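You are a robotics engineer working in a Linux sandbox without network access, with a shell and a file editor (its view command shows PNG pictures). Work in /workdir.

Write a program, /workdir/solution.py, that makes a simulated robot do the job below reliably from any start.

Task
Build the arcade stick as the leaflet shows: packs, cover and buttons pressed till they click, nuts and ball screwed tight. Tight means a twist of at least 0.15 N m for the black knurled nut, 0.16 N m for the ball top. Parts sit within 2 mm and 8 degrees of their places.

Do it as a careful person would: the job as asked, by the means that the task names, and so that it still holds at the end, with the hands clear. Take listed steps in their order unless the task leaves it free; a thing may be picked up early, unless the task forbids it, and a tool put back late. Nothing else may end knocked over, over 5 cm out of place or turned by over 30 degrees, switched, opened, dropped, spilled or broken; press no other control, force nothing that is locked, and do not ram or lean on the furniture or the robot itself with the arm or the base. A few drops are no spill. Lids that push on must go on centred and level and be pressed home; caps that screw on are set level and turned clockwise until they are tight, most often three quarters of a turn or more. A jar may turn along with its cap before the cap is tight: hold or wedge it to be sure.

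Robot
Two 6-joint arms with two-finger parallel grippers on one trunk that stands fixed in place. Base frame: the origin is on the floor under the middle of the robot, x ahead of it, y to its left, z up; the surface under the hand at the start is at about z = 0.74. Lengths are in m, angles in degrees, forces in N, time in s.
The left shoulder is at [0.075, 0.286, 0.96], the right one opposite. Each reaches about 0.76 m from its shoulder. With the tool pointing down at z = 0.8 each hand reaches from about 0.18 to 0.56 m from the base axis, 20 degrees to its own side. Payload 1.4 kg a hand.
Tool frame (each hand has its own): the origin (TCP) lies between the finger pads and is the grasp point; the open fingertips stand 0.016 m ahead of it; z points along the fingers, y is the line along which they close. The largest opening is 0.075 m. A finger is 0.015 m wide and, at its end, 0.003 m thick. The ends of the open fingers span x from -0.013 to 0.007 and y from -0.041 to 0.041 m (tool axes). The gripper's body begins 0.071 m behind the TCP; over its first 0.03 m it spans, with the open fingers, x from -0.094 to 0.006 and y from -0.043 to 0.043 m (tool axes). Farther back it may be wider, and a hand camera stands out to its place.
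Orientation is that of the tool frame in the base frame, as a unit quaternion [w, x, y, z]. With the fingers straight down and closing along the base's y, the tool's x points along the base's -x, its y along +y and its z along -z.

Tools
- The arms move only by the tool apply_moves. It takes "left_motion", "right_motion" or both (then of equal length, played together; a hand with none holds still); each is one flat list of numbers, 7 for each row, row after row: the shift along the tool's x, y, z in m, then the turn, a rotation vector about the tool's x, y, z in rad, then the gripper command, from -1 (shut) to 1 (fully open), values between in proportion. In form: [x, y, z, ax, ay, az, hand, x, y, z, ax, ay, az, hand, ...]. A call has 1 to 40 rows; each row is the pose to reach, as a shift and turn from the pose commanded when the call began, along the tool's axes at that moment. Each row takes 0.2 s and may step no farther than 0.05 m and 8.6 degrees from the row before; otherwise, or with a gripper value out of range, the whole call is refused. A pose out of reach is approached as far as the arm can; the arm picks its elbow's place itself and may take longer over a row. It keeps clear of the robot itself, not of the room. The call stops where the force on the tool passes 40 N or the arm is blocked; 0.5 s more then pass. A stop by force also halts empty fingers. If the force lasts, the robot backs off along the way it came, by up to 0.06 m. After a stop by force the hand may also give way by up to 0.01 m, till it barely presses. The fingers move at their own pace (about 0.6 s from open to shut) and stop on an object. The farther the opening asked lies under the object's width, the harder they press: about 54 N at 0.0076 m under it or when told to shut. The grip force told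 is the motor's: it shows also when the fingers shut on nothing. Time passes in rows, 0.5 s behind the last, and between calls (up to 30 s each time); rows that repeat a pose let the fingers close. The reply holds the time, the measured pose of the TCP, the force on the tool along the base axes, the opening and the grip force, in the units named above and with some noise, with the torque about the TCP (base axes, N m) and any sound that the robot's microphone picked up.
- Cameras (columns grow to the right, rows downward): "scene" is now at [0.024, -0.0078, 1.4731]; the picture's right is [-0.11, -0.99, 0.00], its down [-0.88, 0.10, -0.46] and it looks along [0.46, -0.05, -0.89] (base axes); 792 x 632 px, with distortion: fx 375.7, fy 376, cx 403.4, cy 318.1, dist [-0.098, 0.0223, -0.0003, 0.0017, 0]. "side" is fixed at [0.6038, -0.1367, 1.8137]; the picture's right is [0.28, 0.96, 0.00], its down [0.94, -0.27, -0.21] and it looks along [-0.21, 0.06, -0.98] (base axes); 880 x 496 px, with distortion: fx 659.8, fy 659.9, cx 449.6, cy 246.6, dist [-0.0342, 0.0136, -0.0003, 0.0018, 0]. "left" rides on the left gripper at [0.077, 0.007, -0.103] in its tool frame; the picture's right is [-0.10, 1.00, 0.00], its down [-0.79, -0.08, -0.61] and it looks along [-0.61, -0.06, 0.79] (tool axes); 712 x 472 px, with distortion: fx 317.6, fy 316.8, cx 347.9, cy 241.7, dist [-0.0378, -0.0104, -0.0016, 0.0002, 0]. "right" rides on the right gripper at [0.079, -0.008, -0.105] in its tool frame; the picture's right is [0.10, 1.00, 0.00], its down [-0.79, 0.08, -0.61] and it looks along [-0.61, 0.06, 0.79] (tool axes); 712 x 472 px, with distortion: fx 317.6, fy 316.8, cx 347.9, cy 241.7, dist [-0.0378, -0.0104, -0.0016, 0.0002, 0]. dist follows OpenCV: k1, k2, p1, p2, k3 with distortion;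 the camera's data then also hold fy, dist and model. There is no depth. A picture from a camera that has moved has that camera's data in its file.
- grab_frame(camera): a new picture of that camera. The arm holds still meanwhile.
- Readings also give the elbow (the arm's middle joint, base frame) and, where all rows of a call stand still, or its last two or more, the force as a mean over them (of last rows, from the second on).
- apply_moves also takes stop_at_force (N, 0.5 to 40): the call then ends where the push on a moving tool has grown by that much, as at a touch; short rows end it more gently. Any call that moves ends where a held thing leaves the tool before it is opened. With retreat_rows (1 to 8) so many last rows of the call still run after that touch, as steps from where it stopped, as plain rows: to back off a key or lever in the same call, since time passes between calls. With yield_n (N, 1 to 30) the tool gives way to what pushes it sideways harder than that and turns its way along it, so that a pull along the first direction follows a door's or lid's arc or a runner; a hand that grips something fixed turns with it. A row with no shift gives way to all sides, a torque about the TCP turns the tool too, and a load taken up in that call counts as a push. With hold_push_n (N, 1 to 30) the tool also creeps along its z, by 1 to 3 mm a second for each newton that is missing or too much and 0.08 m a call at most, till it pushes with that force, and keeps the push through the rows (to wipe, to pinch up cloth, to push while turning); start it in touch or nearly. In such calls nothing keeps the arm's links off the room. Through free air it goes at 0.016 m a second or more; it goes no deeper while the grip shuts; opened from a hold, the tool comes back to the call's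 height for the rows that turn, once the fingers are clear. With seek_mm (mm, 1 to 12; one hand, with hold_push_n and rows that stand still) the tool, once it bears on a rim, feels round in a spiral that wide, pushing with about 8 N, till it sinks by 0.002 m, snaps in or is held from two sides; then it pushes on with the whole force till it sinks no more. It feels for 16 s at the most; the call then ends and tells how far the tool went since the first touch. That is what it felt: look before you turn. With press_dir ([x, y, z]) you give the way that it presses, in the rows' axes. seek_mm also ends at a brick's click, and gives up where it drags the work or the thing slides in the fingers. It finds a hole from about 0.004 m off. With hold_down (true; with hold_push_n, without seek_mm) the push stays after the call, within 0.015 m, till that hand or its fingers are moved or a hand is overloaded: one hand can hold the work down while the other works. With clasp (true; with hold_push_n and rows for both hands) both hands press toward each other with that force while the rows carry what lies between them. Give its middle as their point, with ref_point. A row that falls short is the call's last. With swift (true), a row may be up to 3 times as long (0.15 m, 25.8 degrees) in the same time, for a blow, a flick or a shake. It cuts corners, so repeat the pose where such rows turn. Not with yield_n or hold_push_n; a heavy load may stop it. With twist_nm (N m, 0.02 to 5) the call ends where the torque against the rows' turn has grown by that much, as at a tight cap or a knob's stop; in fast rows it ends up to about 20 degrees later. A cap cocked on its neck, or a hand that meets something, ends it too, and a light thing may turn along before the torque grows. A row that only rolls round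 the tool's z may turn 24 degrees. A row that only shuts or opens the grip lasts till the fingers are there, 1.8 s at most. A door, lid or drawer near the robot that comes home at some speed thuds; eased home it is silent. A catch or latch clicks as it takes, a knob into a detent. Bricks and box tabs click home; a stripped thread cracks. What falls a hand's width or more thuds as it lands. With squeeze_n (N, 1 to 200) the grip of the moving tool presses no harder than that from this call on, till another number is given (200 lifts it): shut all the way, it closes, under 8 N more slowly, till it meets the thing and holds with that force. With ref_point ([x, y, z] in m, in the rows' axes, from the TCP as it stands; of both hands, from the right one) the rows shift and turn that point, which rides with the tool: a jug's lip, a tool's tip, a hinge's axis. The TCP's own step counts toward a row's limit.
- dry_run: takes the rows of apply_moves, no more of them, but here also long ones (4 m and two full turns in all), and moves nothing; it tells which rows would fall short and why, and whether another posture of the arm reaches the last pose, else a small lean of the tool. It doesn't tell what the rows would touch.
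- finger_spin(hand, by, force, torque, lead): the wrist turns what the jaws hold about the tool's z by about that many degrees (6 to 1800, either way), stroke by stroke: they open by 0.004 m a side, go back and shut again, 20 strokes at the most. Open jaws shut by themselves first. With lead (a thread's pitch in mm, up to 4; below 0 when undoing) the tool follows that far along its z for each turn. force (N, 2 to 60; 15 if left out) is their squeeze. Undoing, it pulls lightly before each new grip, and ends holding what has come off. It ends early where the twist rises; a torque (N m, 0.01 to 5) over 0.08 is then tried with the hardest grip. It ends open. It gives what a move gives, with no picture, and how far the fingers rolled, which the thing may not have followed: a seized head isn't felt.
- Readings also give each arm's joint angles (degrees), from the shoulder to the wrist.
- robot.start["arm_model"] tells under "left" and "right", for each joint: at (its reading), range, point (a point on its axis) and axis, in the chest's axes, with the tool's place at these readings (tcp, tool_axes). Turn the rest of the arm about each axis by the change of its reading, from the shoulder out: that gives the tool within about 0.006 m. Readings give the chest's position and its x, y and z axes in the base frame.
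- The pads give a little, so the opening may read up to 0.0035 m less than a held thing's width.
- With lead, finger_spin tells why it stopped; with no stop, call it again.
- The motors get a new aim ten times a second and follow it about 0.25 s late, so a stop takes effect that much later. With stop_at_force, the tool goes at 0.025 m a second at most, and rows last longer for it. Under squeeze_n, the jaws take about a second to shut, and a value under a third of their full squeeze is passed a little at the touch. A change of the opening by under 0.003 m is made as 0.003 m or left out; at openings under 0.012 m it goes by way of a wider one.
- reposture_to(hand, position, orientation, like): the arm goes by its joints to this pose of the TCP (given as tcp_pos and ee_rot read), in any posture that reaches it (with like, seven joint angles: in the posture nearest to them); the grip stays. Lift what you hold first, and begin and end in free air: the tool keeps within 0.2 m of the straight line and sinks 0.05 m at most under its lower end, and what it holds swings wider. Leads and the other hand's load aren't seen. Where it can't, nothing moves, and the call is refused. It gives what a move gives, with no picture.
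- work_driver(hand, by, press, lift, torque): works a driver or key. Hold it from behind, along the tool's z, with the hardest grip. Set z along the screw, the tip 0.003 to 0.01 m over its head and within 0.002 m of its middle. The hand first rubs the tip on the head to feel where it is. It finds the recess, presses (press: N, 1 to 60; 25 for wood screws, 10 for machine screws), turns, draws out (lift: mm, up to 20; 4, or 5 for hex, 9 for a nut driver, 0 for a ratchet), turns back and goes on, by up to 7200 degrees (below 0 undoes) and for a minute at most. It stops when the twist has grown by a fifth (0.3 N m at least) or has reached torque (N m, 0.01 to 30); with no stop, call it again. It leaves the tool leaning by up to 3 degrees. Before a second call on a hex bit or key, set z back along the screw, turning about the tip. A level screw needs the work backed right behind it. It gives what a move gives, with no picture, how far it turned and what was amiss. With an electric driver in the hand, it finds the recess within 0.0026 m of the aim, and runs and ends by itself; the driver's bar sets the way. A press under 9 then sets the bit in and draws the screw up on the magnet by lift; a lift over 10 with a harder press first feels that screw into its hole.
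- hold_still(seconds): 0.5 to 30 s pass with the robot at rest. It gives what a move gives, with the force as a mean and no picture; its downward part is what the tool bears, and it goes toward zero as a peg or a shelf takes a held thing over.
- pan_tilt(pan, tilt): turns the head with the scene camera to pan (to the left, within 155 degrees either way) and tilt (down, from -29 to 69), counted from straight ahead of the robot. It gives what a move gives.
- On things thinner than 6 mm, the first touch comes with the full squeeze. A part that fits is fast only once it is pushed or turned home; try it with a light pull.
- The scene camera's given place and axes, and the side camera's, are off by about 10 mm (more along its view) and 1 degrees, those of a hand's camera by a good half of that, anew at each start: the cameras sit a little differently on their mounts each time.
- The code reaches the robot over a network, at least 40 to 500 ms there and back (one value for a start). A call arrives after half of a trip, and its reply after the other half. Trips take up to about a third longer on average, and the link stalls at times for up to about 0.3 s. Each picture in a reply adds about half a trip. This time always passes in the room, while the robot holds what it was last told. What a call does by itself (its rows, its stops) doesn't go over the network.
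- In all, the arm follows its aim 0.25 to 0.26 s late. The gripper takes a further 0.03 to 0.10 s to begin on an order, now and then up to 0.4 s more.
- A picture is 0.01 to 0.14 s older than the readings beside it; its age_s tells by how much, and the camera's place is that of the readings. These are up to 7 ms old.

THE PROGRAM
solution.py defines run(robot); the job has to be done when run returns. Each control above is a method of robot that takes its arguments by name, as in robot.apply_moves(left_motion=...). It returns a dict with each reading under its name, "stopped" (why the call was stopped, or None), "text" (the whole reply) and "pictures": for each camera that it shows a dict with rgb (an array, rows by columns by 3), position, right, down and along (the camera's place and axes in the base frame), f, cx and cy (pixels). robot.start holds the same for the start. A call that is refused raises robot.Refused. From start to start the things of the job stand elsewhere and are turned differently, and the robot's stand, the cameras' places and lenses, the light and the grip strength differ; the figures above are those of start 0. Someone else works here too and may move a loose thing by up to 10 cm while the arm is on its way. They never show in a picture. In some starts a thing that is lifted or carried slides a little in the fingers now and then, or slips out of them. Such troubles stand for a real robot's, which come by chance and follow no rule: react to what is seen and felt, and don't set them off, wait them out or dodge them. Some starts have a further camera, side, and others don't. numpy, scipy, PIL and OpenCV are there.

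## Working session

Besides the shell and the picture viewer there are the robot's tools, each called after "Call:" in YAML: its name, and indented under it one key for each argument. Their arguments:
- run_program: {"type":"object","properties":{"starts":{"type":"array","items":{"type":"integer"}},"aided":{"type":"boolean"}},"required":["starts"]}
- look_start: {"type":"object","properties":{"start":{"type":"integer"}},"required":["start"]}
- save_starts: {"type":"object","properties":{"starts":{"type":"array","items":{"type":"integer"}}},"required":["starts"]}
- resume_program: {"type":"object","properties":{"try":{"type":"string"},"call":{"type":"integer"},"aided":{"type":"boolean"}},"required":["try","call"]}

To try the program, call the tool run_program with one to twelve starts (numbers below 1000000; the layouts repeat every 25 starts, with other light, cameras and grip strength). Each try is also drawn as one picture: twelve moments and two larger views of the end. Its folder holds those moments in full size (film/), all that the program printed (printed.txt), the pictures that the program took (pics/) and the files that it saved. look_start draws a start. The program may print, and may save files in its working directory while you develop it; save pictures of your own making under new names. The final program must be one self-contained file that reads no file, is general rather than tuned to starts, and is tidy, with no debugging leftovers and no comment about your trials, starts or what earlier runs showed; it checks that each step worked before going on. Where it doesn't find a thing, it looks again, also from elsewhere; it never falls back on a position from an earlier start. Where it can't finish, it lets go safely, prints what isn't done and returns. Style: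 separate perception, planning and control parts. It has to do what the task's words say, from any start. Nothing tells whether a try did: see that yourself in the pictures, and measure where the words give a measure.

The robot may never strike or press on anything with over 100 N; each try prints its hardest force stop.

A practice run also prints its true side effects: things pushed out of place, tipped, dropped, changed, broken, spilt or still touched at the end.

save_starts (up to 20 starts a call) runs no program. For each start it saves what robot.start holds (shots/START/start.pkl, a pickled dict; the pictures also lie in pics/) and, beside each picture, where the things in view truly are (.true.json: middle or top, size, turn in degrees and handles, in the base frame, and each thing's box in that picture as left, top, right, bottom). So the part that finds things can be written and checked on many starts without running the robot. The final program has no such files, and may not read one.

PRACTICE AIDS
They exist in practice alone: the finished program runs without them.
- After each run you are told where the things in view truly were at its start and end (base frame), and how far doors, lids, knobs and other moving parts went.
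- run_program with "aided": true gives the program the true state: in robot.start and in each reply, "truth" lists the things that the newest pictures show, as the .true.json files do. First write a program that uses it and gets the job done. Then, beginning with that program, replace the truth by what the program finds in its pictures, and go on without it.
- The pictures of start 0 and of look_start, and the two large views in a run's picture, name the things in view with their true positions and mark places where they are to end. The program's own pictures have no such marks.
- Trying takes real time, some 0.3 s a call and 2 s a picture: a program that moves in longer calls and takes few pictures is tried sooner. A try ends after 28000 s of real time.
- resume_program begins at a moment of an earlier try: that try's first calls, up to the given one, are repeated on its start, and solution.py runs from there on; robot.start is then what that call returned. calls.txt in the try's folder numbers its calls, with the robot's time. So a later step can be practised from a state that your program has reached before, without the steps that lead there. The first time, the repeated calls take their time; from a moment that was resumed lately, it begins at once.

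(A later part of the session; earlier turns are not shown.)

Call:
run_program:
  starts: [410,411,412,413,414,415,416,417,418,419,420,421]

```text
start 410: the program ran to its end; ended at 1544 s after 714 calls; force stops 0; side effects: none; picture: runs/029_start410/film.png
truly, at the start (base frame, m): lever unit middle [0.48, 0.245, 0.782], turned 37.0 degrees; shaft sleeve middle [0.376, 0.138, 0.762], turned 158.0 degrees; dust washer middle [0.335, 0.215, 0.758], turned -90.0 degrees; battery pack middle [0.392, 0.342, 0.755], turned -66.0 degrees; encoder module middle [0.392, 0.207, 0.757], turned 124.0 degrees; bay cover middle [0.24, 0.249, 0.755], turned -107.0 degrees; black knurled nut middle [0.232, -0.072, 0.755], turned -93.0 degrees; black knurled nut middle [0.212, 0.037, 0.749], turned 129.0 degrees; ball top middle [0.367, 0.271, 0.765], turned 0.0 degrees; small white button middle [0.334, -0.318, 0.762], turned -63.0 degrees; small orange button middle [0.48, -0.246, 0.762], turned 166.0 degrees; small white button middle [0.469, -0.387, 0.762], turned -126.0 degrees; large red button middle [0.557, -0.301, 0.756], turned 101.0 degrees; large yellow button middle [0.318, -0.25, 0.762], turned 167.0 degrees; large green button middle [0.413, -0.391, 0.762], turned 103.0 degrees; large blue button middle [0.25, -0.155, 0.762], turned -70.0 degrees
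truly, at the end (base frame, m): lever unit middle [0.373, 0.052, 0.806], turned 91.0 degrees; shaft sleeve middle [0.374, 0.052, 0.815], turned 73.0 degrees; dust washer middle [0.373, 0.052, 0.802], turned -161.0 degrees; battery pack middle [0.463, 0.063, 0.799], turned -90.0 degrees; encoder module middle [0.463, 0.008, 0.799], turned -90.0 degrees; bay cover middle [0.463, 0.037, 0.805], turned -90.0 degrees; black knurled nut middle [0.331, 0.052, 0.808], turned -157.0 degrees; black knurled nut middle [0.415, 0.052, 0.808], turned -54.0 degrees; ball top middle [0.373, 0.052, 0.85], turned -82.0 degrees; small white button middle [0.463, -0.085, 0.792], turned 17.0 degrees; small orange button middle [0.463, -0.122, 0.792], turned 177.0 degrees; small white button middle [0.463, -0.159, 0.792], turned -132.0 degrees; large red button middle [0.373, -0.122, 0.792], turned -165.0 degrees; large yellow button middle [0.411, -0.085, 0.792], turned -72.0 degrees; large green button middle [0.359, -0.048, 0.792], turned 176.0 degrees; large blue button middle [0.405, -0.159, 0.792], turned -62.0 degrees
in place: battery pack
in place: encoder
in place: bay cover
in place: lever unit
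in place: knurled nut
in place: knurled nut
in place: shaft sleeve
in place: dust washer
in place: ball top
in place: white button
in place: orange button
in place: white button
in place: red button
in place: yellow button
in place: green button
in place: blue button
in place: green button
in place: blue button
in place: red button
in place: yellow button
The arcade stick is built.

start 411: the program ran to its end; ended at 1460 s after 714 calls; force stops 0; side effects: none; picture: runs/029_start411/film.png
truly, at the start (base frame, m): lever unit middle [0.495, 0.275, 0.782], turned -90.0 degrees; shaft sleeve middle [0.324, 0.214, 0.762], turned 127.0 degrees; dust washer middle [0.385, 0.315, 0.758], turned -90.0 degrees; battery pack middle [0.468, 0.44, 0.755], turned 137.0 degrees; encoder module middle [0.382, 0.44, 0.754], turned -3.0 degrees; bay cover middle [0.302, 0.366, 0.755], turned -70.0 degrees; black knurled nut middle [0.267, 0.116, 0.75], turned -119.0 degrees; black knurled nut middle [0.28, 0.195, 0.755], turned -67.0 degrees; ball top middle [0.687, 0.333, 0.757], turned -152.0 degrees; small white button middle [0.375, -0.289, 0.762], turned -64.0 degrees; small orange button middle [0.449, -0.215, 0.762], turned -3.0 degrees; small white button middle [0.394, -0.153, 0.762], turned 167.0 degrees; large red button middle [0.507, -0.144, 0.762], turned 44.0 degrees; large yellow button middle [0.306, -0.307, 0.762], turned 40.0 degrees; large green button middle [0.295, -0.061, 0.762], turned -135.0 degrees; large blue button middle [0.33, -0.133, 0.762], turned -2.0 degrees
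truly, at the end (base frame, m): lever unit middle [0.423, 0.152, 0.806], turned -89.0 degrees; shaft sleeve middle [0.423, 0.152, 0.815], turned 124.0 degrees; dust washer middle [0.423, 0.153, 0.802], turned -75.0 degrees; battery pack middle [0.513, 0.163, 0.799], turned -90.0 degrees; encoder module middle [0.513, 0.108, 0.799], turned -90.0 degrees; bay cover middle [0.513, 0.137, 0.805], turned -90.0 degrees; black knurled nut middle [0.381, 0.152, 0.808], turned -69.0 degrees; black knurled nut middle [0.465, 0.152, 0.808], turned -45.0 degrees; ball top middle [0.423, 0.152, 0.85], turned -149.0 degrees; small white button middle [0.513, -0.059, 0.792], turned 33.0 degrees; small orange button middle [0.513, -0.022, 0.792], turned 89.0 degrees; small white button middle [0.513, 0.015, 0.792], turned 174.0 degrees; large red button middle [0.423, -0.022, 0.792], turned -110.0 degrees; large yellow button middle [0.417, -0.059, 0.792], turned 87.0 degrees; large green button middle [0.461, -0.022, 0.792], turned 94.0 degrees; large blue button middle [0.455, -0.059, 0.792], turned 125.0 degrees
in place: battery pack
in place: encoder
in place: bay cover
in place: lever unit
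in place: knurled nut
in place: knurled nut
in place: shaft sleeve
in place: dust washer
in place: ball top
in place: white button
in place: orange button
in place: white button
in place: red button
in place: yellow button
in place: green button
in place: blue button
in place: green button
in place: blue button
in place: red button
in place: yellow button
The arcade stick is built.

start 412: the program ran to its end; ended at 1558 s after 749 calls; force stops 0; side effects: none; picture: runs/029_start412/film.png
truly, at the start (base frame, m): lever unit middle [0.545, 0.175, 0.782], turned -90.0 degrees; shaft sleeve middle [0.453, 0.345, 0.746], turned 180.0 degrees; dust washer middle [0.435, 0.215, 0.758], turned -90.0 degrees; battery pack middle [0.584, 0.288, 0.757], turned -108.0 degrees; encoder module middle [0.497, 0.27, 0.757], turned -90.0 degrees; bay cover middle [0.37, 0.24, 0.755], turned -90.0 degrees; black knurled nut middle [0.317, -0.119, 0.75], turned 76.0 degrees; black knurled nut middle [0.317, 0.095, 0.75], turned 90.0 degrees; ball top middle [0.433, 0.285, 0.765], turned -90.0 degrees; small white button middle [0.44, -0.256, 0.762], turned -87.0 degrees; small orange button middle [0.434, -0.355, 0.762], turned 153.0 degrees; small white button middle [0.579, -0.248, 0.762], turned 124.0 degrees; large red button middle [0.332, -0.051, 0.762], turned -18.0 degrees; large yellow button middle [0.591, -0.31, 0.762], turned -178.0 degrees; large green button middle [0.346, 0.028, 0.762], turned -163.0 degrees; large blue button middle [0.407, -0.442, 0.756], turned -5.0 degrees
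truly, at the end (base frame, m): lever unit middle [0.472, 0.052, 0.806], turned -90.0 degrees; shaft sleeve middle [0.473, 0.052, 0.815], turned 130.0 degrees; dust washer middle [0.474, 0.052, 0.802], turned -94.0 degrees; battery pack middle [0.563, 0.064, 0.799], turned -90.0 degrees; encoder module middle [0.563, 0.009, 0.799], turned -90.0 degrees; bay cover middle [0.563, 0.038, 0.805], turned -90.0 degrees; black knurled nut middle [0.431, 0.052, 0.808], turned 164.0 degrees; black knurled nut middle [0.515, 0.052, 0.808], turned -32.0 degrees; ball top middle [0.472, 0.052, 0.85], turned -130.0 degrees; small white button middle [0.563, -0.158, 0.792], turned -129.0 degrees; small orange button middle [0.563, -0.121, 0.792], turned -112.0 degrees; small white button middle [0.563, -0.084, 0.792], turned 94.0 degrees; large red button middle [0.497, -0.048, 0.792], turned -111.0 degrees; large yellow button middle [0.511, -0.085, 0.792], turned -150.0 degrees; large green button middle [0.511, -0.122, 0.792], turned 141.0 degrees; large blue button middle [0.473, -0.085, 0.792], turned 75.0 degrees
mishap: the battery pack is no longer where it was
in place: battery pack
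in place: encoder
in place: bay cover
in place: lever unit
in place: knurled nut
in place: knurled nut
in place: shaft sleeve
in place: dust washer
in place: ball top
in place: white button
in place: orange button
in place: white button
in place: red button
in place: yellow button
in place: green button
in place: blue button
in place: green button
in place: blue button
in place: red button
in place: yellow button
The arcade stick is built.

start 413: the program ran to its end; ended at 1349 s after 688 calls; force stops 0; side effects: none; picture: runs/029_start413/film.png
truly, at the start (base frame, m): lever unit middle [0.445, 0.225, 0.782], turned -90.0 degrees; shaft sleeve middle [0.282, -0.017, 0.762], turned -81.0 degrees; dust washer middle [0.335, 0.265, 0.758], turned -90.0 degrees; battery pack middle [0.463, 0.369, 0.757], turned -146.0 degrees; encoder module middle [0.219, 0.367, 0.755], turned -64.0 degrees; bay cover middle [0.257, 0.264, 0.755], turned -87.0 degrees; black knurled nut middle [0.253, -0.203, 0.755], turned -7.0 degrees; black knurled nut middle [0.25, -0.01, 0.755], turned -1.0 degrees; ball top middle [0.498, 0.309, 0.765], turned -166.0 degrees; small white button middle [0.479, -0.35, 0.762], turned 42.0 degrees; small orange button middle [0.559, -0.334, 0.753], turned 90.0 degrees; small white button middle [0.435, -0.184, 0.762], turned -166.0 degrees; large red button middle [0.255, -0.061, 0.762], turned -148.0 degrees; large yellow button middle [0.309, -0.379, 0.759], turned 24.0 degrees; large green button middle [0.246, -0.352, 0.762], turned 76.0 degrees; large blue button middle [0.299, -0.297, 0.762], turned -173.0 degrees
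truly, at the end (base frame, m): lever unit middle [0.373, 0.102, 0.806], turned -90.0 degrees; shaft sleeve middle [0.374, 0.102, 0.815], turned 61.0 degrees; dust washer middle [0.374, 0.102, 0.802], turned -90.0 degrees; battery pack middle [0.463, 0.113, 0.799], turned -90.0 degrees; encoder module middle [0.463, 0.058, 0.799], turned -90.0 degrees; bay cover middle [0.463, 0.087, 0.805], turned -90.0 degrees; black knurled nut middle [0.331, 0.102, 0.808], turned 51.0 degrees; black knurled nut middle [0.415, 0.102, 0.808], turned 58.0 degrees; ball top middle [0.373, 0.102, 0.85], turned -163.0 degrees; small white button middle [0.463, -0.109, 0.792], turned 77.0 degrees; small orange button middle [0.463, -0.072, 0.792], turned -109.0 degrees; small white button middle [0.463, -0.035, 0.792], turned 33.0 degrees; large red button middle [0.397, 0.002, 0.792], turned -144.0 degrees; large yellow button middle [0.367, -0.109, 0.792], turned 172.0 degrees; large green button middle [0.359, 0.002, 0.792], turned 71.0 degrees; large blue button middle [0.405, -0.109, 0.792], turned -106.0 degrees
in place: battery pack
in place: encoder
in place: bay cover
in place: lever unit
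in place: knurled nut
in place: knurled nut
in place: shaft sleeve
in place: dust washer
in place: ball top
in place: white button
in place: orange button
in place: white button
in place: red button
in place: yellow button
in place: green button
in place: blue button
in place: green button
in place: blue button
in place: red button
in place: yellow button
The arcade stick is built.

start 414: the program ran to its end; ended at 1942 s after 871 calls; force stops 0; side effects: none; picture: runs/029_start414/film.png
truly, at the start (base frame, m): lever unit middle [0.595, 0.125, 0.782], turned -90.0 degrees; shaft sleeve middle [0.465, 0.092, 0.762], turned 81.0 degrees; dust washer middle [0.485, 0.165, 0.758], turned -90.0 degrees; battery pack middle [0.639, 0.267, 0.757], turned 21.0 degrees; encoder module middle [0.577, 0.247, 0.757], turned -106.0 degrees; bay cover middle [0.42, 0.19, 0.755], turned -90.0 degrees; black knurled nut middle [0.425, -0.106, 0.755], turned -59.0 degrees; black knurled nut middle [0.496, -0.285, 0.755], turned -15.0 degrees; ball top middle [0.4, 0.084, 0.765], turned -56.0 degrees; small white button middle [0.438, -0.456, 0.762], turned -170.0 degrees; small orange button middle [0.601, -0.417, 0.762], turned -107.0 degrees; small white button middle [0.546, -0.406, 0.762], turned 67.0 degrees; large red button middle [0.397, -0.363, 0.762], turned -31.0 degrees; large yellow button middle [0.544, -0.474, 0.758], turned 115.0 degrees; large green button middle [0.575, -0.351, 0.762], turned 62.0 degrees; large blue button middle [0.689, -0.418, 0.758], turned 130.0 degrees
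truly, at the end (base frame, m): lever unit middle [0.522, 0.001, 0.806], turned -90.0 degrees; shaft sleeve middle [0.522, 0.001, 0.815], turned 67.0 degrees; dust washer middle [0.523, 0.001, 0.802], turned -53.0 degrees; battery pack middle [0.611, 0.013, 0.799], turned -90.0 degrees; encoder module middle [0.612, -0.042, 0.799], turned -89.0 degrees; bay cover middle [0.612, -0.013, 0.805], turned -90.0 degrees; black knurled nut middle [0.563, 0.002, 0.808], turned -119.0 degrees; black knurled nut middle [0.479, 0.002, 0.808], turned 59.0 degrees; ball top middle [0.522, 0.001, 0.85], turned -84.0 degrees; small white button middle [0.613, -0.209, 0.792], turned -170.0 degrees; small orange button middle [0.612, -0.172, 0.792], turned -80.0 degrees; small white button middle [0.612, -0.135, 0.792], turned -170.0 degrees; large red button middle [0.546, -0.098, 0.792], turned 146.0 degrees; large yellow button middle [0.517, -0.209, 0.792], turned -130.0 degrees; large green button middle [0.508, -0.098, 0.792], turned 143.0 degrees; large blue button middle [0.522, -0.135, 0.792], turned 33.0 degrees
in place: battery pack
in place: encoder
in place: bay cover
in place: lever unit
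in place: knurled nut
in place: knurled nut
in place: shaft sleeve
in place: dust washer
in place: ball top
in place: white button
in place: orange button
in place: white button
in place: red button
in place: yellow button
in place: green button
in place: blue button
in place: green button
mishap: the blue button did not go in
in place: blue button
in place: red button
in place: yellow button
The arcade stick is built.

start 415: the program ran to its end; ended at 1641 s after 702 calls; force stops 0; side effects: none; picture: runs/029_start415/film.png
truly, at the start (base frame, m): lever unit middle [0.495, 0.225, 0.782], turned -90.0 degrees; shaft sleeve middle [0.457, 0.277, 0.762], turned -125.0 degrees; dust washer middle [0.385, 0.265, 0.758], turned -90.0 degrees; battery pack middle [0.51, 0.32, 0.757], turned 90.0 degrees; encoder module middle [0.558, 0.386, 0.756], turned -116.0 degrees; bay cover middle [0.289, 0.351, 0.755], turned -78.0 degrees; black knurled nut middle [0.266, 0.046, 0.748], turned -156.0 degrees; black knurled nut middle [0.298, -0.008, 0.755], turned 84.0 degrees; ball top middle [0.451, 0.444, 0.757], turned 45.0 degrees; small white button middle [0.283, -0.305, 0.762], turned -85.0 degrees; small orange button middle [0.435, -0.342, 0.762], turned 151.0 degrees; small white button middle [0.571, -0.319, 0.762], turned -108.0 degrees; large red button middle [0.394, -0.225, 0.762], turned -41.0 degrees; large yellow button middle [0.316, -0.075, 0.762], turned -5.0 degrees; large green button middle [0.305, -0.248, 0.762], turned -98.0 degrees; large blue button middle [0.262, -0.087, 0.758], turned -98.0 degrees
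truly, at the end (base frame, m): lever unit middle [0.423, 0.103, 0.806], turned -89.0 degrees; shaft sleeve middle [0.423, 0.103, 0.815], turned -88.0 degrees; dust washer middle [0.423, 0.103, 0.802], turned -84.0 degrees; battery pack middle [0.513, 0.114, 0.799], turned -90.0 degrees; encoder module middle [0.513, 0.059, 0.799], turned -90.0 degrees; bay cover middle [0.513, 0.088, 0.805], turned 90.0 degrees; black knurled nut middle [0.381, 0.103, 0.808], turned 144.0 degrees; black knurled nut middle [0.465, 0.103, 0.808], turned -14.0 degrees; ball top middle [0.423, 0.103, 0.85], turned -8.0 degrees; small white button middle [0.513, -0.108, 0.792], turned 43.0 degrees; small orange button middle [0.513, -0.071, 0.792], turned -89.0 degrees; small white button middle [0.513, -0.034, 0.792], turned -167.0 degrees; large red button middle [0.447, 0.003, 0.792], turned -129.0 degrees; large yellow button middle [0.461, -0.034, 0.792], turned 26.0 degrees; large green button middle [0.409, 0.003, 0.792], turned -175.0 degrees; large blue button middle [0.455, -0.108, 0.792], turned -169.0 degrees
in place: battery pack
in place: encoder
in place: bay cover
in place: lever unit
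in place: knurled nut
in place: knurled nut
in place: shaft sleeve
in place: dust washer
in place: ball top
in place: white button
in place: orange button
in place: white button
in place: red button
in place: yellow button
in place: green button
in place: blue button
in place: green button
in place: blue button
in place: red button
in place: yellow button
The arcade stick is built.

start 416: the program ran to its end; ended at 1579 s after 707 calls; force stops 0; side effects: none; picture: runs/029_start416/film.png
truly, at the start (base frame, m): lever unit middle [0.495, 0.175, 0.782], turned -90.0 degrees; shaft sleeve middle [0.496, 0.246, 0.762], turned -172.0 degrees; dust washer middle [0.385, 0.215, 0.758], turned -90.0 degrees; battery pack middle [0.477, 0.34, 0.754], turned -20.0 degrees; encoder module middle [0.447, 0.27, 0.757], turned -90.0 degrees; bay cover middle [0.352, 0.331, 0.755], turned 113.0 degrees; black knurled nut middle [0.321, 0.219, 0.755], turned -180.0 degrees; black knurled nut middle [0.316, 0.151, 0.755], turned 64.0 degrees; ball top middle [0.298, 0.064, 0.765], turned -3.0 degrees; small white button middle [0.453, -0.318, 0.762], turned -21.0 degrees; small orange button middle [0.281, -0.108, 0.762], turned 52.0 degrees; small white button middle [0.301, -0.306, 0.762], turned 11.0 degrees; large red button middle [0.312, -0.165, 0.762], turned -122.0 degrees; large yellow button middle [0.297, -0.224, 0.762], turned 109.0 degrees; large green button middle [0.511, -0.424, 0.758], turned 12.0 degrees; large blue button middle [0.333, -0.424, 0.758], turned 171.0 degrees
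truly, at the end (base frame, m): lever unit middle [0.422, 0.052, 0.806], turned 90.0 degrees; shaft sleeve middle [0.422, 0.052, 0.815], turned 172.0 degrees; dust washer middle [0.422, 0.052, 0.802], turned -87.0 degrees; battery pack middle [0.513, 0.063, 0.799], turned -90.0 degrees; encoder module middle [0.513, 0.008, 0.799], turned -90.0 degrees; bay cover middle [0.513, 0.037, 0.805], turned -90.0 degrees; black knurled nut middle [0.381, 0.052, 0.808], turned 55.0 degrees; black knurled nut middle [0.465, 0.052, 0.808], turned -147.0 degrees; ball top middle [0.422, 0.052, 0.85], turned -129.0 degrees; small white button middle [0.513, -0.085, 0.792], turned 14.0 degrees; small orange button middle [0.513, -0.122, 0.792], turned -138.0 degrees; small white button middle [0.513, -0.159, 0.792], turned -177.0 degrees; large red button middle [0.447, -0.048, 0.792], turned 101.0 degrees; large yellow button middle [0.461, -0.085, 0.792], turned -134.0 degrees; large green button middle [0.409, -0.048, 0.792], turned 81.0 degrees; large blue button middle [0.423, -0.085, 0.792], turned -138.0 degrees
in place: battery pack
in place: encoder
in place: bay cover
in place: lever unit
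in place: knurled nut
in place: knurled nut
in place: shaft sleeve
in place: dust washer
in place: ball top
in place: white button
in place: orange button
in place: white button
in place: red button
in place: yellow button
in place: green button
in place: blue button
in place: green button
in place: blue button
in place: red button
in place: yellow button
The arcade stick is built.

start 417: the program ran to its end; ended at 1589 s after 689 calls; force stops 0; side effects: none; picture: runs/029_start417/film.png
truly, at the start (base frame, m): lever unit middle [0.495, 0.125, 0.782], turned -90.0 degrees; shaft sleeve middle [0.453, 0.205, 0.762], turned -10.0 degrees; dust washer middle [0.385, 0.165, 0.758], turned -90.0 degrees; battery pack middle [0.539, 0.238, 0.757], turned -91.0 degrees; encoder module middle [0.454, 0.257, 0.757], turned -100.0 degrees; bay cover middle [0.32, 0.19, 0.755], turned -90.0 degrees; black knurled nut middle [0.3, -0.219, 0.755], turned -88.0 degrees; black knurled nut middle [0.314, -0.177, 0.755], turned -9.0 degrees; ball top middle [0.383, 0.235, 0.765], turned -90.0 degrees; small white button middle [0.417, -0.282, 0.762], turned 54.0 degrees; small orange button middle [0.569, -0.343, 0.762], turned -116.0 degrees; small white button middle [0.518, -0.436, 0.762], turned -5.0 degrees; large red button middle [0.455, -0.353, 0.762], turned -90.0 degrees; large yellow button middle [0.288, -0.344, 0.762], turned -80.0 degrees; large green button middle [0.52, -0.29, 0.762], turned -90.0 degrees; large blue button middle [0.609, -0.453, 0.756], turned 93.0 degrees
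truly, at the end (base frame, m): lever unit middle [0.422, 0.002, 0.806], turned 91.0 degrees; shaft sleeve middle [0.422, 0.003, 0.815], turned -26.0 degrees; dust washer middle [0.422, 0.003, 0.802], turned -87.0 degrees; battery pack middle [0.513, 0.014, 0.799], turned -90.0 degrees; encoder module middle [0.513, -0.041, 0.799], turned -90.0 degrees; bay cover middle [0.513, -0.012, 0.805], turned -90.0 degrees; black knurled nut middle [0.381, 0.003, 0.808], turned -15.0 degrees; black knurled nut middle [0.465, 0.003, 0.808], turned -49.0 degrees; ball top middle [0.422, 0.002, 0.85], turned -157.0 degrees; small white button middle [0.513, -0.134, 0.792], turned 70.0 degrees; small orange button middle [0.513, -0.171, 0.792], turned -107.0 degrees; small white button middle [0.513, -0.208, 0.792], turned -15.0 degrees; large red button middle [0.423, -0.171, 0.792], turned 2.0 degrees; large yellow button middle [0.417, -0.208, 0.792], turned -24.0 degrees; large green button middle [0.461, -0.171, 0.792], turned -17.0 degrees; large blue button middle [0.455, -0.208, 0.792], turned -146.0 degrees
in place: battery pack
in place: encoder
in place: bay cover
in place: lever unit
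in place: knurled nut
in place: knurled nut
in place: shaft sleeve
in place: dust washer
in place: ball top
in place: white button
in place: orange button
in place: white button
in place: red button
in place: yellow button
in place: green button
in place: blue button
in place: green button
in place: blue button
in place: red button
in place: yellow button
The arcade stick is built.

start 418: the program ran to its end; ended at 1396 s after 695 calls; force stops 0; side effects: none; picture: runs/029_start418/film.png
truly, at the start (base frame, m): lever unit middle [0.445, 0.325, 0.782], turned -90.0 degrees; shaft sleeve middle [0.27, 0.502, 0.746], turned 7.0 degrees; dust washer middle [0.335, 0.365, 0.758], turned -90.0 degrees; battery pack middle [0.454, 0.402, 0.757], turned 41.0 degrees; encoder module middle [0.442, 0.489, 0.755], turned 23.0 degrees; bay cover middle [0.272, 0.355, 0.755], turned -82.0 degrees; black knurled nut middle [0.261, -0.097, 0.755], turned 144.0 degrees; black knurled nut middle [0.266, 0.265, 0.755], turned 154.0 degrees; ball top middle [0.333, 0.435, 0.765], turned -90.0 degrees; small white button middle [0.232, -0.043, 0.762], turned -95.0 degrees; small orange button middle [0.367, -0.163, 0.762], turned 16.0 degrees; small white button middle [0.35, -0.083, 0.762], turned 177.0 degrees; large red button middle [0.245, 0.09, 0.762], turned -30.0 degrees; large yellow button middle [0.338, -0.25, 0.762], turned 120.0 degrees; large green button middle [0.445, -0.208, 0.762], turned 59.0 degrees; large blue button middle [0.308, -0.159, 0.762], turned -10.0 degrees
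truly, at the end (base frame, m): lever unit middle [0.373, 0.203, 0.806], turned -90.0 degrees; shaft sleeve middle [0.374, 0.203, 0.815], turned -97.0 degrees; dust washer middle [0.374, 0.203, 0.802], turned 134.0 degrees; battery pack middle [0.463, 0.213, 0.799], turned -90.0 degrees; encoder module middle [0.463, 0.158, 0.799], turned -90.0 degrees; bay cover middle [0.463, 0.187, 0.805], turned -90.0 degrees; black knurled nut middle [0.331, 0.202, 0.808], turned 106.0 degrees; black knurled nut middle [0.415, 0.202, 0.808], turned -10.0 degrees; ball top middle [0.373, 0.203, 0.85], turned -82.0 degrees; small white button middle [0.463, -0.009, 0.792], turned -118.0 degrees; small orange button middle [0.463, 0.028, 0.792], turned -167.0 degrees; small white button middle [0.463, 0.065, 0.792], turned -179.0 degrees; large red button middle [0.397, 0.102, 0.792], turned -43.0 degrees; large yellow button middle [0.367, -0.009, 0.792], turned -151.0 degrees; large green button middle [0.411, 0.028, 0.792], turned -146.0 degrees; large blue button middle [0.405, -0.009, 0.792], turned 8.0 degrees
in place: battery pack
in place: encoder
in place: bay cover
in place: lever unit
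in place: knurled nut
in place: knurled nut
in place: shaft sleeve
in place: dust washer
in place: ball top
in place: white button
in place: orange button
in place: white button
in place: red button
in place: yellow button
in place: green button
in place: blue button
in place: green button
in place: blue button
in place: red button
in place: yellow button
The arcade stick is built.

start 419: the program ran to its end; ended at 1432 s after 687 calls; force stops 0; side effects: none; picture: runs/029_start419/film.png
truly, at the start (base frame, m): lever unit middle [0.545, 0.175, 0.782], turned -90.0 degrees; shaft sleeve middle [0.361, -0.133, 0.762], turned -73.0 degrees; dust washer middle [0.435, 0.215, 0.758], turned -90.0 degrees; battery pack middle [0.587, 0.258, 0.757], turned 131.0 degrees; encoder module middle [0.489, 0.291, 0.757], turned -93.0 degrees; bay cover middle [0.37, 0.24, 0.755], turned -90.0 degrees; black knurled nut middle [0.315, 0.185, 0.749], turned -155.0 degrees; black knurled nut middle [0.313, 0.257, 0.749], turned 44.0 degrees; ball top middle [0.433, 0.285, 0.765], turned -90.0 degrees; small white button middle [0.369, -0.355, 0.762], turned -111.0 degrees; small orange button middle [0.555, -0.236, 0.762], turned 38.0 degrees; small white button middle [0.372, -0.183, 0.762], turned 141.0 degrees; large red button middle [0.372, -0.436, 0.756], turned -11.0 degrees; large yellow button middle [0.584, -0.297, 0.762], turned -29.0 degrees; large green button middle [0.359, -0.072, 0.762], turned 0.0 degrees; large blue button middle [0.529, -0.285, 0.762], turned 179.0 degrees
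truly, at the end (base frame, m): lever unit middle [0.472, 0.052, 0.806], turned 90.0 degrees; shaft sleeve middle [0.472, 0.052, 0.815], turned 161.0 degrees; dust washer middle [0.471, 0.052, 0.802], turned -94.0 degrees; battery pack middle [0.562, 0.064, 0.799], turned -90.0 degrees; encoder module middle [0.562, 0.009, 0.799], turned -90.0 degrees; bay cover middle [0.562, 0.038, 0.805], turned -90.0 degrees; black knurled nut middle [0.514, 0.053, 0.808], turned -86.0 degrees; black knurled nut middle [0.43, 0.052, 0.808], turned -98.0 degrees; ball top middle [0.472, 0.052, 0.85], turned -143.0 degrees; small white button middle [0.563, -0.158, 0.792], turned 144.0 degrees; small orange button middle [0.563, -0.121, 0.792], turned 57.0 degrees; small white button middle [0.563, -0.084, 0.792], turned -128.0 degrees; large red button middle [0.473, -0.122, 0.792], turned 79.0 degrees; large yellow button middle [0.511, -0.084, 0.792], turned 3.0 degrees; large green button middle [0.511, -0.121, 0.792], turned 147.0 degrees; large blue button middle [0.505, -0.159, 0.792], turned -133.0 degrees
in place: battery pack
in place: encoder
mishap: the fingers missed the bay cover
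in place: bay cover
in place: lever unit
in place: knurled nut
in place: knurled nut
in place: shaft sleeve
in place: dust washer
in place: ball top
in place: white button
in place: orange button
in place: white button
in place: red button
in place: yellow button
in place: green button
in place: blue button
in place: green button
in place: blue button
in place: red button
in place: yellow button
The arcade stick is built.

start 420: the program ran to its end; ended at 1527 s after 726 calls; force stops 0; side effects: none; picture: runs/029_start420/film.png
truly, at the start (base frame, m): lever unit middle [0.545, 0.275, 0.782], turned -90.0 degrees; shaft sleeve middle [0.555, 0.326, 0.762], turned 8.0 degrees; dust washer middle [0.435, 0.315, 0.758], turned -90.0 degrees; battery pack middle [0.56, 0.37, 0.757], turned 90.0 degrees; encoder module middle [0.504, 0.42, 0.757], turned 6.0 degrees; bay cover middle [0.347, 0.341, 0.755], turned -75.0 degrees; black knurled nut middle [0.327, 0.139, 0.755], turned -104.0 degrees; black knurled nut middle [0.359, -0.086, 0.755], turned 175.0 degrees; ball top middle [0.328, 0.213, 0.765], turned 141.0 degrees; small white button middle [0.666, -0.285, 0.753], turned 149.0 degrees; small orange button middle [0.352, 0.063, 0.762], turned 111.0 degrees; small white button middle [0.353, -0.219, 0.762], turned 86.0 degrees; large red button middle [0.373, -0.282, 0.762], turned -113.0 degrees; large yellow button middle [0.449, -0.224, 0.762], turned 91.0 degrees; large green button middle [0.587, -0.134, 0.762], turned 61.0 degrees; large blue button middle [0.367, -0.13, 0.762], turned -171.0 degrees
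truly, at the end (base frame, m): lever unit middle [0.472, 0.153, 0.806], turned -90.0 degrees; shaft sleeve middle [0.472, 0.153, 0.815], turned -164.0 degrees; dust washer middle [0.472, 0.153, 0.802], turned -94.0 degrees; battery pack middle [0.562, 0.164, 0.799], turned -90.0 degrees; encoder module middle [0.562, 0.109, 0.799], turned -90.0 degrees; bay cover middle [0.562, 0.138, 0.805], turned -90.0 degrees; black knurled nut middle [0.514, 0.153, 0.808], turned -77.0 degrees; black knurled nut middle [0.43, 0.153, 0.808], turned 147.0 degrees; ball top middle [0.472, 0.153, 0.85], turned 72.0 degrees; small white button middle [0.563, -0.058, 0.792], turned 151.0 degrees; small orange button middle [0.563, -0.021, 0.792], turned -174.0 degrees; small white button middle [0.563, 0.016, 0.792], turned 115.0 degrees; large red button middle [0.496, 0.053, 0.792], turned 4.0 degrees; large yellow button middle [0.511, 0.016, 0.792], turned -154.0 degrees; large green button middle [0.511, -0.021, 0.792], turned 103.0 degrees; large blue button middle [0.505, -0.058, 0.792], turned 106.0 degrees
in place: battery pack
in place: encoder
in place: bay cover
in place: lever unit
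in place: knurled nut
in place: knurled nut
in place: shaft sleeve
in place: dust washer
in place: ball top
in place: white button
in place: orange button
in place: white button
in place: red button
in place: yellow button
in place: green button
in place: blue button
in place: green button
in place: blue button
in place: red button
in place: yellow button
The arcade stick is built.

start 421: the program ran to its end; ended at 1501 s after 732 calls; force stops 0; side effects: none; picture: runs/029_start421/film.png
truly, at the start (base frame, m): lever unit middle [0.545, 0.175, 0.782], turned -90.0 degrees; shaft sleeve middle [0.641, 0.209, 0.746], turned 92.0 degrees; dust washer middle [0.435, 0.215, 0.758], turned -90.0 degrees; battery pack middle [0.594, 0.335, 0.756], turned 134.0 degrees; encoder module middle [0.503, 0.308, 0.757], turned 142.0 degrees; bay cover middle [0.354, 0.258, 0.755], turned -94.0 degrees; black knurled nut middle [0.337, -0.044, 0.755], turned -129.0 degrees; black knurled nut middle [0.447, 0.329, 0.755], turned -48.0 degrees; ball top middle [0.371, 0.128, 0.765], turned -171.0 degrees; small white button middle [0.354, -0.287, 0.762], turned 81.0 degrees; small orange button middle [0.435, -0.255, 0.762], turned -78.0 degrees; small white button middle [0.409, -0.397, 0.762], turned 7.0 degrees; large red button middle [0.659, -0.296, 0.756], turned 119.0 degrees; large yellow button middle [0.458, -0.4, 0.762], turned -9.0 degrees; large green button middle [0.447, -0.324, 0.762], turned 119.0 degrees; large blue button middle [0.339, -0.375, 0.762], turned 95.0 degrees
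truly, at the end (base frame, m): lever unit middle [0.473, 0.052, 0.806], turned 90.0 degrees; shaft sleeve middle [0.473, 0.052, 0.815], turned -116.0 degrees; dust washer middle [0.473, 0.052, 0.802], turned 63.0 degrees; battery pack middle [0.563, 0.063, 0.799], turned -90.0 degrees; encoder module middle [0.563, 0.008, 0.799], turned -90.0 degrees; bay cover middle [0.563, 0.037, 0.805], turned -90.0 degrees; black knurled nut middle [0.431, 0.052, 0.808], turned 94.0 degrees; ball top middle [0.473, 0.052, 0.85], turned 134.0 degrees; small white button middle [0.563, -0.085, 0.792], turned 176.0 degrees; small orange button middle [0.563, -0.122, 0.792], turned 27.0 degrees; small white button middle [0.563, -0.159, 0.792], turned 143.0 degrees; large red button middle [0.473, -0.122, 0.792], turned -176.0 degrees; large yellow button middle [0.511, -0.085, 0.792], turned 87.0 degrees; large green button middle [0.459, -0.048, 0.792], turned -168.0 degrees; large blue button middle [0.473, -0.085, 0.792], turned 175.0 degrees; large green button middle [0.511, -0.122, 0.792], turned -161.0 degrees
in place: battery pack
in place: encoder
in place: bay cover
in place: lever unit
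in place: knurled nut
in place: knurled nut
in place: shaft sleeve
in place: dust washer
in place: ball top
in place: white button
in place: orange button
in place: white button
in place: red button
in place: yellow button
in place: green button
in place: blue button
in place: green button
in place: blue button
in place: red button
in place: yellow button
The arcade stick is built.
```

```bash
cd /workdir; ls runs/029_start421 runs/029_start421/film; ls runs/029_start421/pics | wc -l; tail -5 runs/029_start421/calls.txt | cut -c1-200; cat runs/029_start421/printed.txt | tail -3
```

```text
runs/029_start421:
calls.txt
film
film.png
pics
printed.txt
solution.py

runs/029_start421/film:
00_0s.png
01_38s.png
02_95s.png
03_148s.png
04_244s.png
05_338s.png
06_530s.png
07_737s.png
08_914s.png
09_1071s.png
10_1322s.png
11_1501s.png
286
728 1494.2 s apply_moves
729 1495.5 s apply_moves
730 1496.9 s apply_moves
731 1498.1 s apply_moves
732 1501.1 s apply_moves
in place: red button
in place: yellow button
The arcade stick is built.
```

View /workdir/runs/029_start421/film.png

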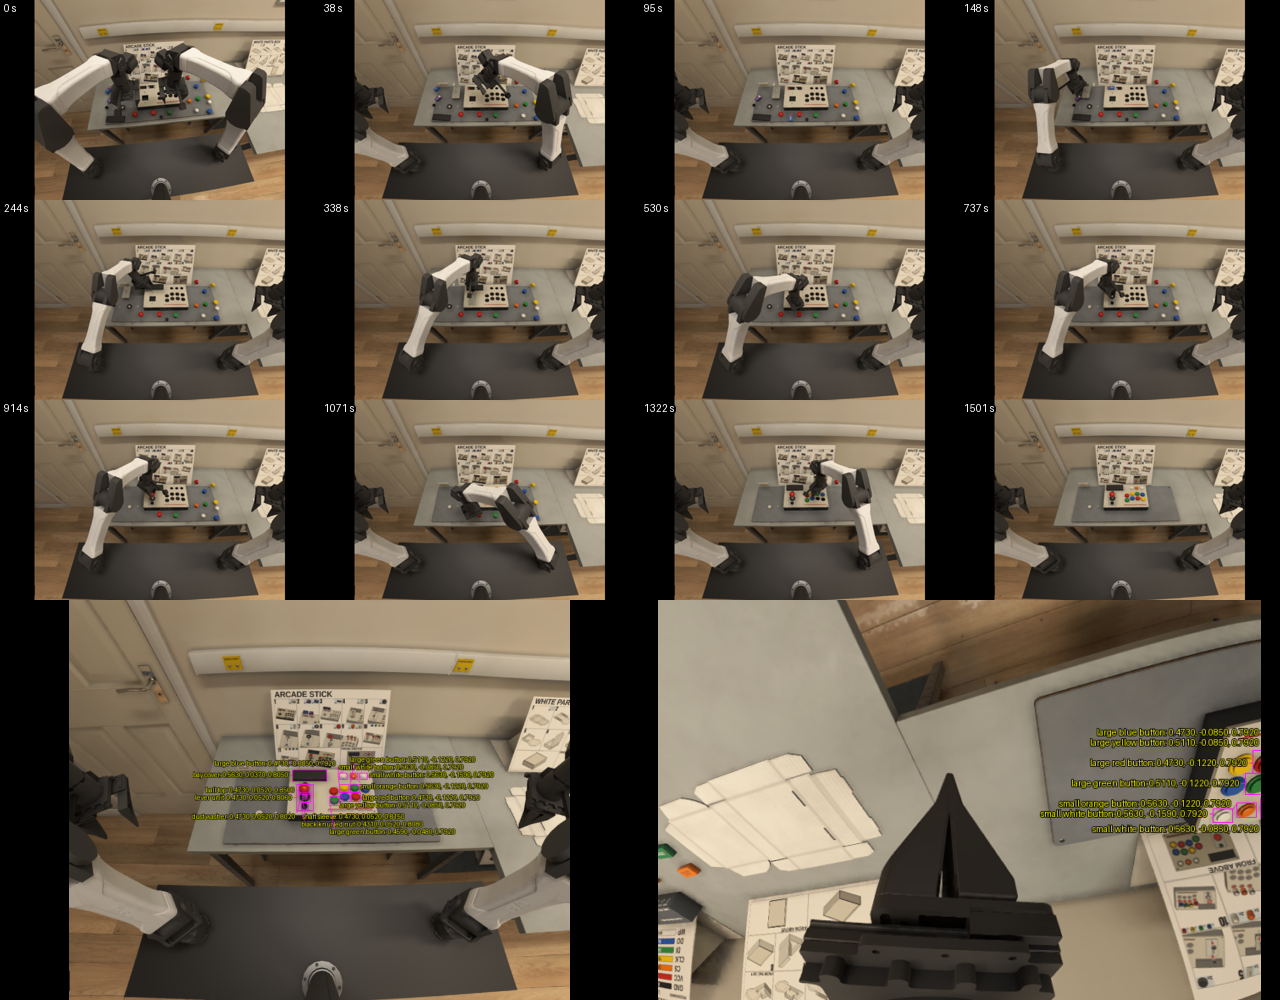

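```bash
cd /workdir; ls runs/029_start421/pics | tail -8; python3 - <<'EOF'
import glob,cv2,numpy as np
ims=[]
for s in range(410,422):
    im=cv2.imread(sorted(glob.glob(f'runs/029_start{s}/film/*.png'))[-1])
    # crop about the red/white case
    h,w=im.shape[:2]
    ims.append((s,im))
print(ims[0][1].shape)
tiles=[]
for s,im in ims:
    hsv=cv2.cvtColor(im,cv2.COLOR_BGR2HSV); m=((hsv[...,1]>130)&(hsv[...,2]>70)&(hsv[...,0]>45)&(hsv[...,0]<125))
    m[:int(.2*m.shape[0])]=0; m[int(.6*m.shape[0]):]=0; m[:,:int(.25*m.shape[1])]=0; m[:,int(.75*m.shape[1]):]=0
    y,x=np.median(np.argwhere(m),0).astype(int)
    c=im[y-55:y+45,x-95:x+55]; c=cv2.resize(c,None,fx=2.6,fy=2.6,interpolation=cv2.INTER_CUBIC); cv2.putText(c,str(s),(4,18),0,.6,(0,255,255),2); tiles.append(c)
cv2.imwrite('v/a.png',np.vstack([np.hstack(tiles[i:i+3]) for i in range(0,12,3)]))
EOF
```

```text
767_right.json
767_right.png
770_right.json
770_right.png
776_right.json
776_right.png
780_right.json
780_right.png
(400, 640, 3)
```

View /workdir/v/a.png

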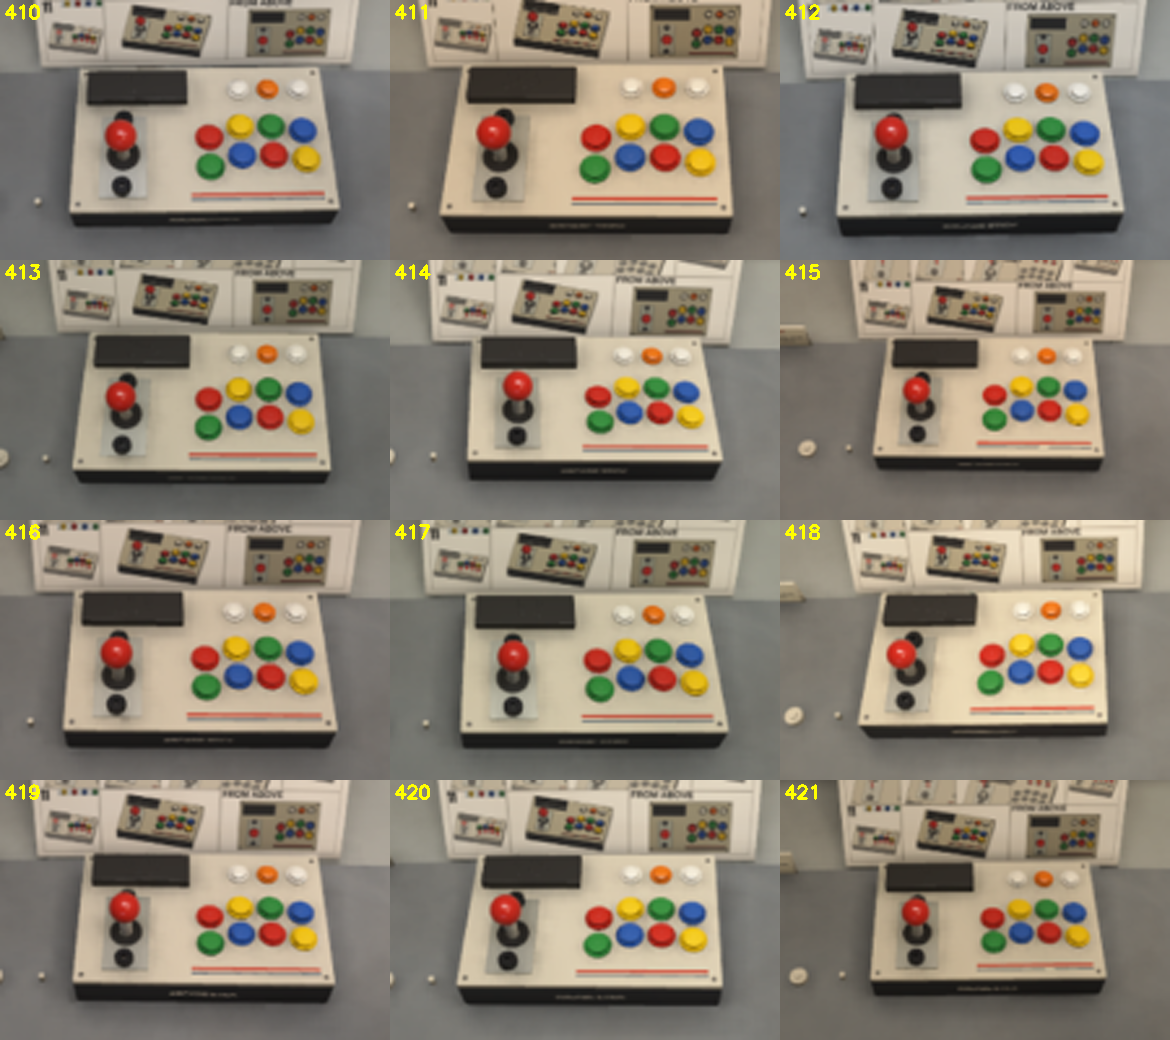

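```bash
cd /workdir; cat dev/brief.py | head -40; cat dev/lib.py | head -60; ls runs/022_start* -d | head -3; ls runs/022_start386 2>/dev/null
```

```text
import sys,glob,re
for d in sorted(glob.glob('/workdir/runs/'+sys.argv[1]+'*')):
    out=[]; cur=None
    for l in open(d+'/say.txt'):
        p=l.split()
        if '=====' in l:
            if cur!=p[3]: cur=p[3]; out.append(' |%s@%s'%(cur,p[1][:-1]))
        elif 'MISHAP' in l:
            m=l.split('MISHAP')[1]
            out.append(' '+next((v for k,v in [('left the tool','H'),('did not go in','I'),('slid','S'),('no hand can take','T'),('missed','M'),('no longer','W'),('was found','F'),('right way','R'),('has left','L'),('not on its seat','N')] if k in m),'['+m.strip()[:40]+']'))
        elif 'GAVE' in l: out.append(' XX')
        elif 'CRASH' in l: out.append(' CRASH')
        elif 'NOT SEATED' in l: out.append(' ns')
        elif 'END' in l: out.append(' END@'+p[1])
    print(d.split('start')[-1],''.join(out))
import glob,pickle,time,sys,json
for f in sorted(glob.glob('/workdir/src/[a-h]_*.py')): exec(compile(open(f).read(),f,'exec'))
NOTES=[]
def note(tag,**kw): NOTES.append(dict(tag=tag,**kw))
PU=np.array([MM]*3+[DEG]*3); LOUD=[0]
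def say(*a):
    if LOUD[0]: print(*a)
np.set_printoptions(precision=2,suppress=True,linewidth=190)
def quaternion_pose(place,w): return pose(Rotation.from_quat(np.roll(w,-1)).as_matrix(),place)
def overlay(pic,items,centre=None,half=60,sc=4,free=None):
    c=pic.project(place_of(items[0][1]) if centre is None else centre); x0,y0=np.round(c).astype(int)-half
    im=(255*(pic.rgb/255.)**.7).astype(np.uint8)
    if free is not None: im=np.where(free[...,None]>0,im,im//2+np.uint8([0,0,60]))
    im=cv2.warpAffine(im[...,::-1].copy(),np.array([[sc,0,-x0*sc],[0,sc,-y0*sc]],float),(int(2*half*sc),)*2,flags=cv2.INTER_CUBIC)
    for sh,fr in items:
        e,_,px,ac=pic.edge_lines(sh,fr)
        for u,k in zip(px,e['sort']): cv2.circle(im,tuple(np.round((u-[x0,y0])*sc).astype(int).tolist()),1,(255,0,255) if k==MARK else (255,255,0),-1)
    return im
def montage(ims,cols,out='v/a.png',labels=None):
    h=max(i.shape[0] for i in ims); w=max(i.shape[1] for i in ims); M=np.zeros(((len(ims)+cols-1)//cols*h,cols*w,3),np.uint8)
    for k,im in enumerate(ims):
        if labels: im=cv2.putText(im.copy(),str(labels[k]),(3,14),0,0.45,(0,255,255),1)
        M[k//cols*h:k//cols*h+im.shape[0],k%cols*w:k%cols*w+im.shape[1]]=im
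    cv2.imwrite(out,M)
class Run:
    def __init__(s,d):
        s.d=d if '/' in d else glob.glob('/workdir/runs/'+d+'*')[0]; s.L=pickle.load(open(s.d+'/log.pkl','rb'))
        s.files=sorted((f for f in glob.glob(s.d+'/pics/*.png') if not f.split('/')[-1].startswith('000')),key=lambda f:int(f.split('/')[-1].split('_')[0]))
        s.looks=[l for l in s.L if l['tag'] in('look','extra')]; s.truths={l['call']:l['truth'] for l in s.L if l['tag']=='truth'}; hf=[f for f in s.files if 'scene' not in f and 'side' not in f]
        for l,f in zip(s.looks,hf): l['file']=f
        s.looks=[l for l in s.looks if l['tag']=='look']; s.by={l['call']:l for l in s.looks}; s.scenes=[f for f in s.files if 'scene' in f]
    def raw(s,f):
        j=json.load(open(f[:-4]+'.json')); j['rgb']=cv2.imread(f)[...,::-1]; return Picture(j)
    def pic(s,call):
        l=s.by[min(s.by,key=lambda c:abs(c-call))]; p=s.raw(l['file']); p.camera=l['camera']; p.tool=l['tool']; p.call=p.number=l['call']; p.hand=l['hand']
        p.free=p.without([carry(p.tool,x) for x in hand_hulls(l['opening'])],3); return p
    def fit(s,call): return [l for l in s.L if l['tag']=='fit' and l['call']==call][-1]
KINDS={k.name:k for k in (BATTERY,ENCODER,COVER,LEVER,NUT,SLEEVE,WASHER,BALL,*BUTTONS.values())}
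TR=pickle.load(open('/workdir/dev/truth.pkl','rb'))
NAMES={'lever':LEVER,'sleeve':SLEEVE,'washer':WASHER,'battery':BATTERY,'encoder':ENCODER,'cover':COVER,'nut':NUT,'ball':BALL,**{c+' button':k for c,k in BUTTONS.items()}}
def kind_of(n): return [k for s,k in NAMES.items() if s in n][0]
DATA=sorted(glob.glob('/workdir/runs/01[124]_start*'))
def dataset(d):
    r=Run(d); r.s=int(d.split('start')[-1])%25; r.W=W=World(); C=[l for l in r.L if l["tag"]=="case"][0]["case"]; W.set_bench(C); T=TR[r.s]
    w=[t for t in T if 'washer' in t['name']][0]['centre']; M=W.case@inverse(shift(w[0]+.066,w[1]-.255,CASE_TOP))
    r.truth=[(kind_of(t['name']),carry(M,np.array(t['centre'])),t) for t in T]
    r.scene=p=r.raw(r.scenes[0]); g=search_case(p,p.free,W.case,.04,[0]); f=fit_pose(CASE_FACE,[(p,p.free)],g,belief(15,1),reaches=(3,2,2)); p.camera=W.case@inverse(f.frame)@p.camera; r.leaflet=find_leaflet(p,C); W.leaflet=r.leaflet
    return r
def to_mine(r):
    W=[l for l in r.L if l['tag']=='case'][0]['case']; s=int(r.d.split('start')[-1])%25; w=[t for t in TR[s] if 'washer' in t['name']][0]['centre']
    return W@inverse(shift(w[0]+.066,w[1]-.255,CASE_TOP))
MOVED={'350':283,'354':594,'355':214,'356':163}
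runs/022_start386
runs/022_start387
runs/022_start388
calls.txt
film
film.png
log.pkl
pics
printed.txt
say.txt
solution.py
```

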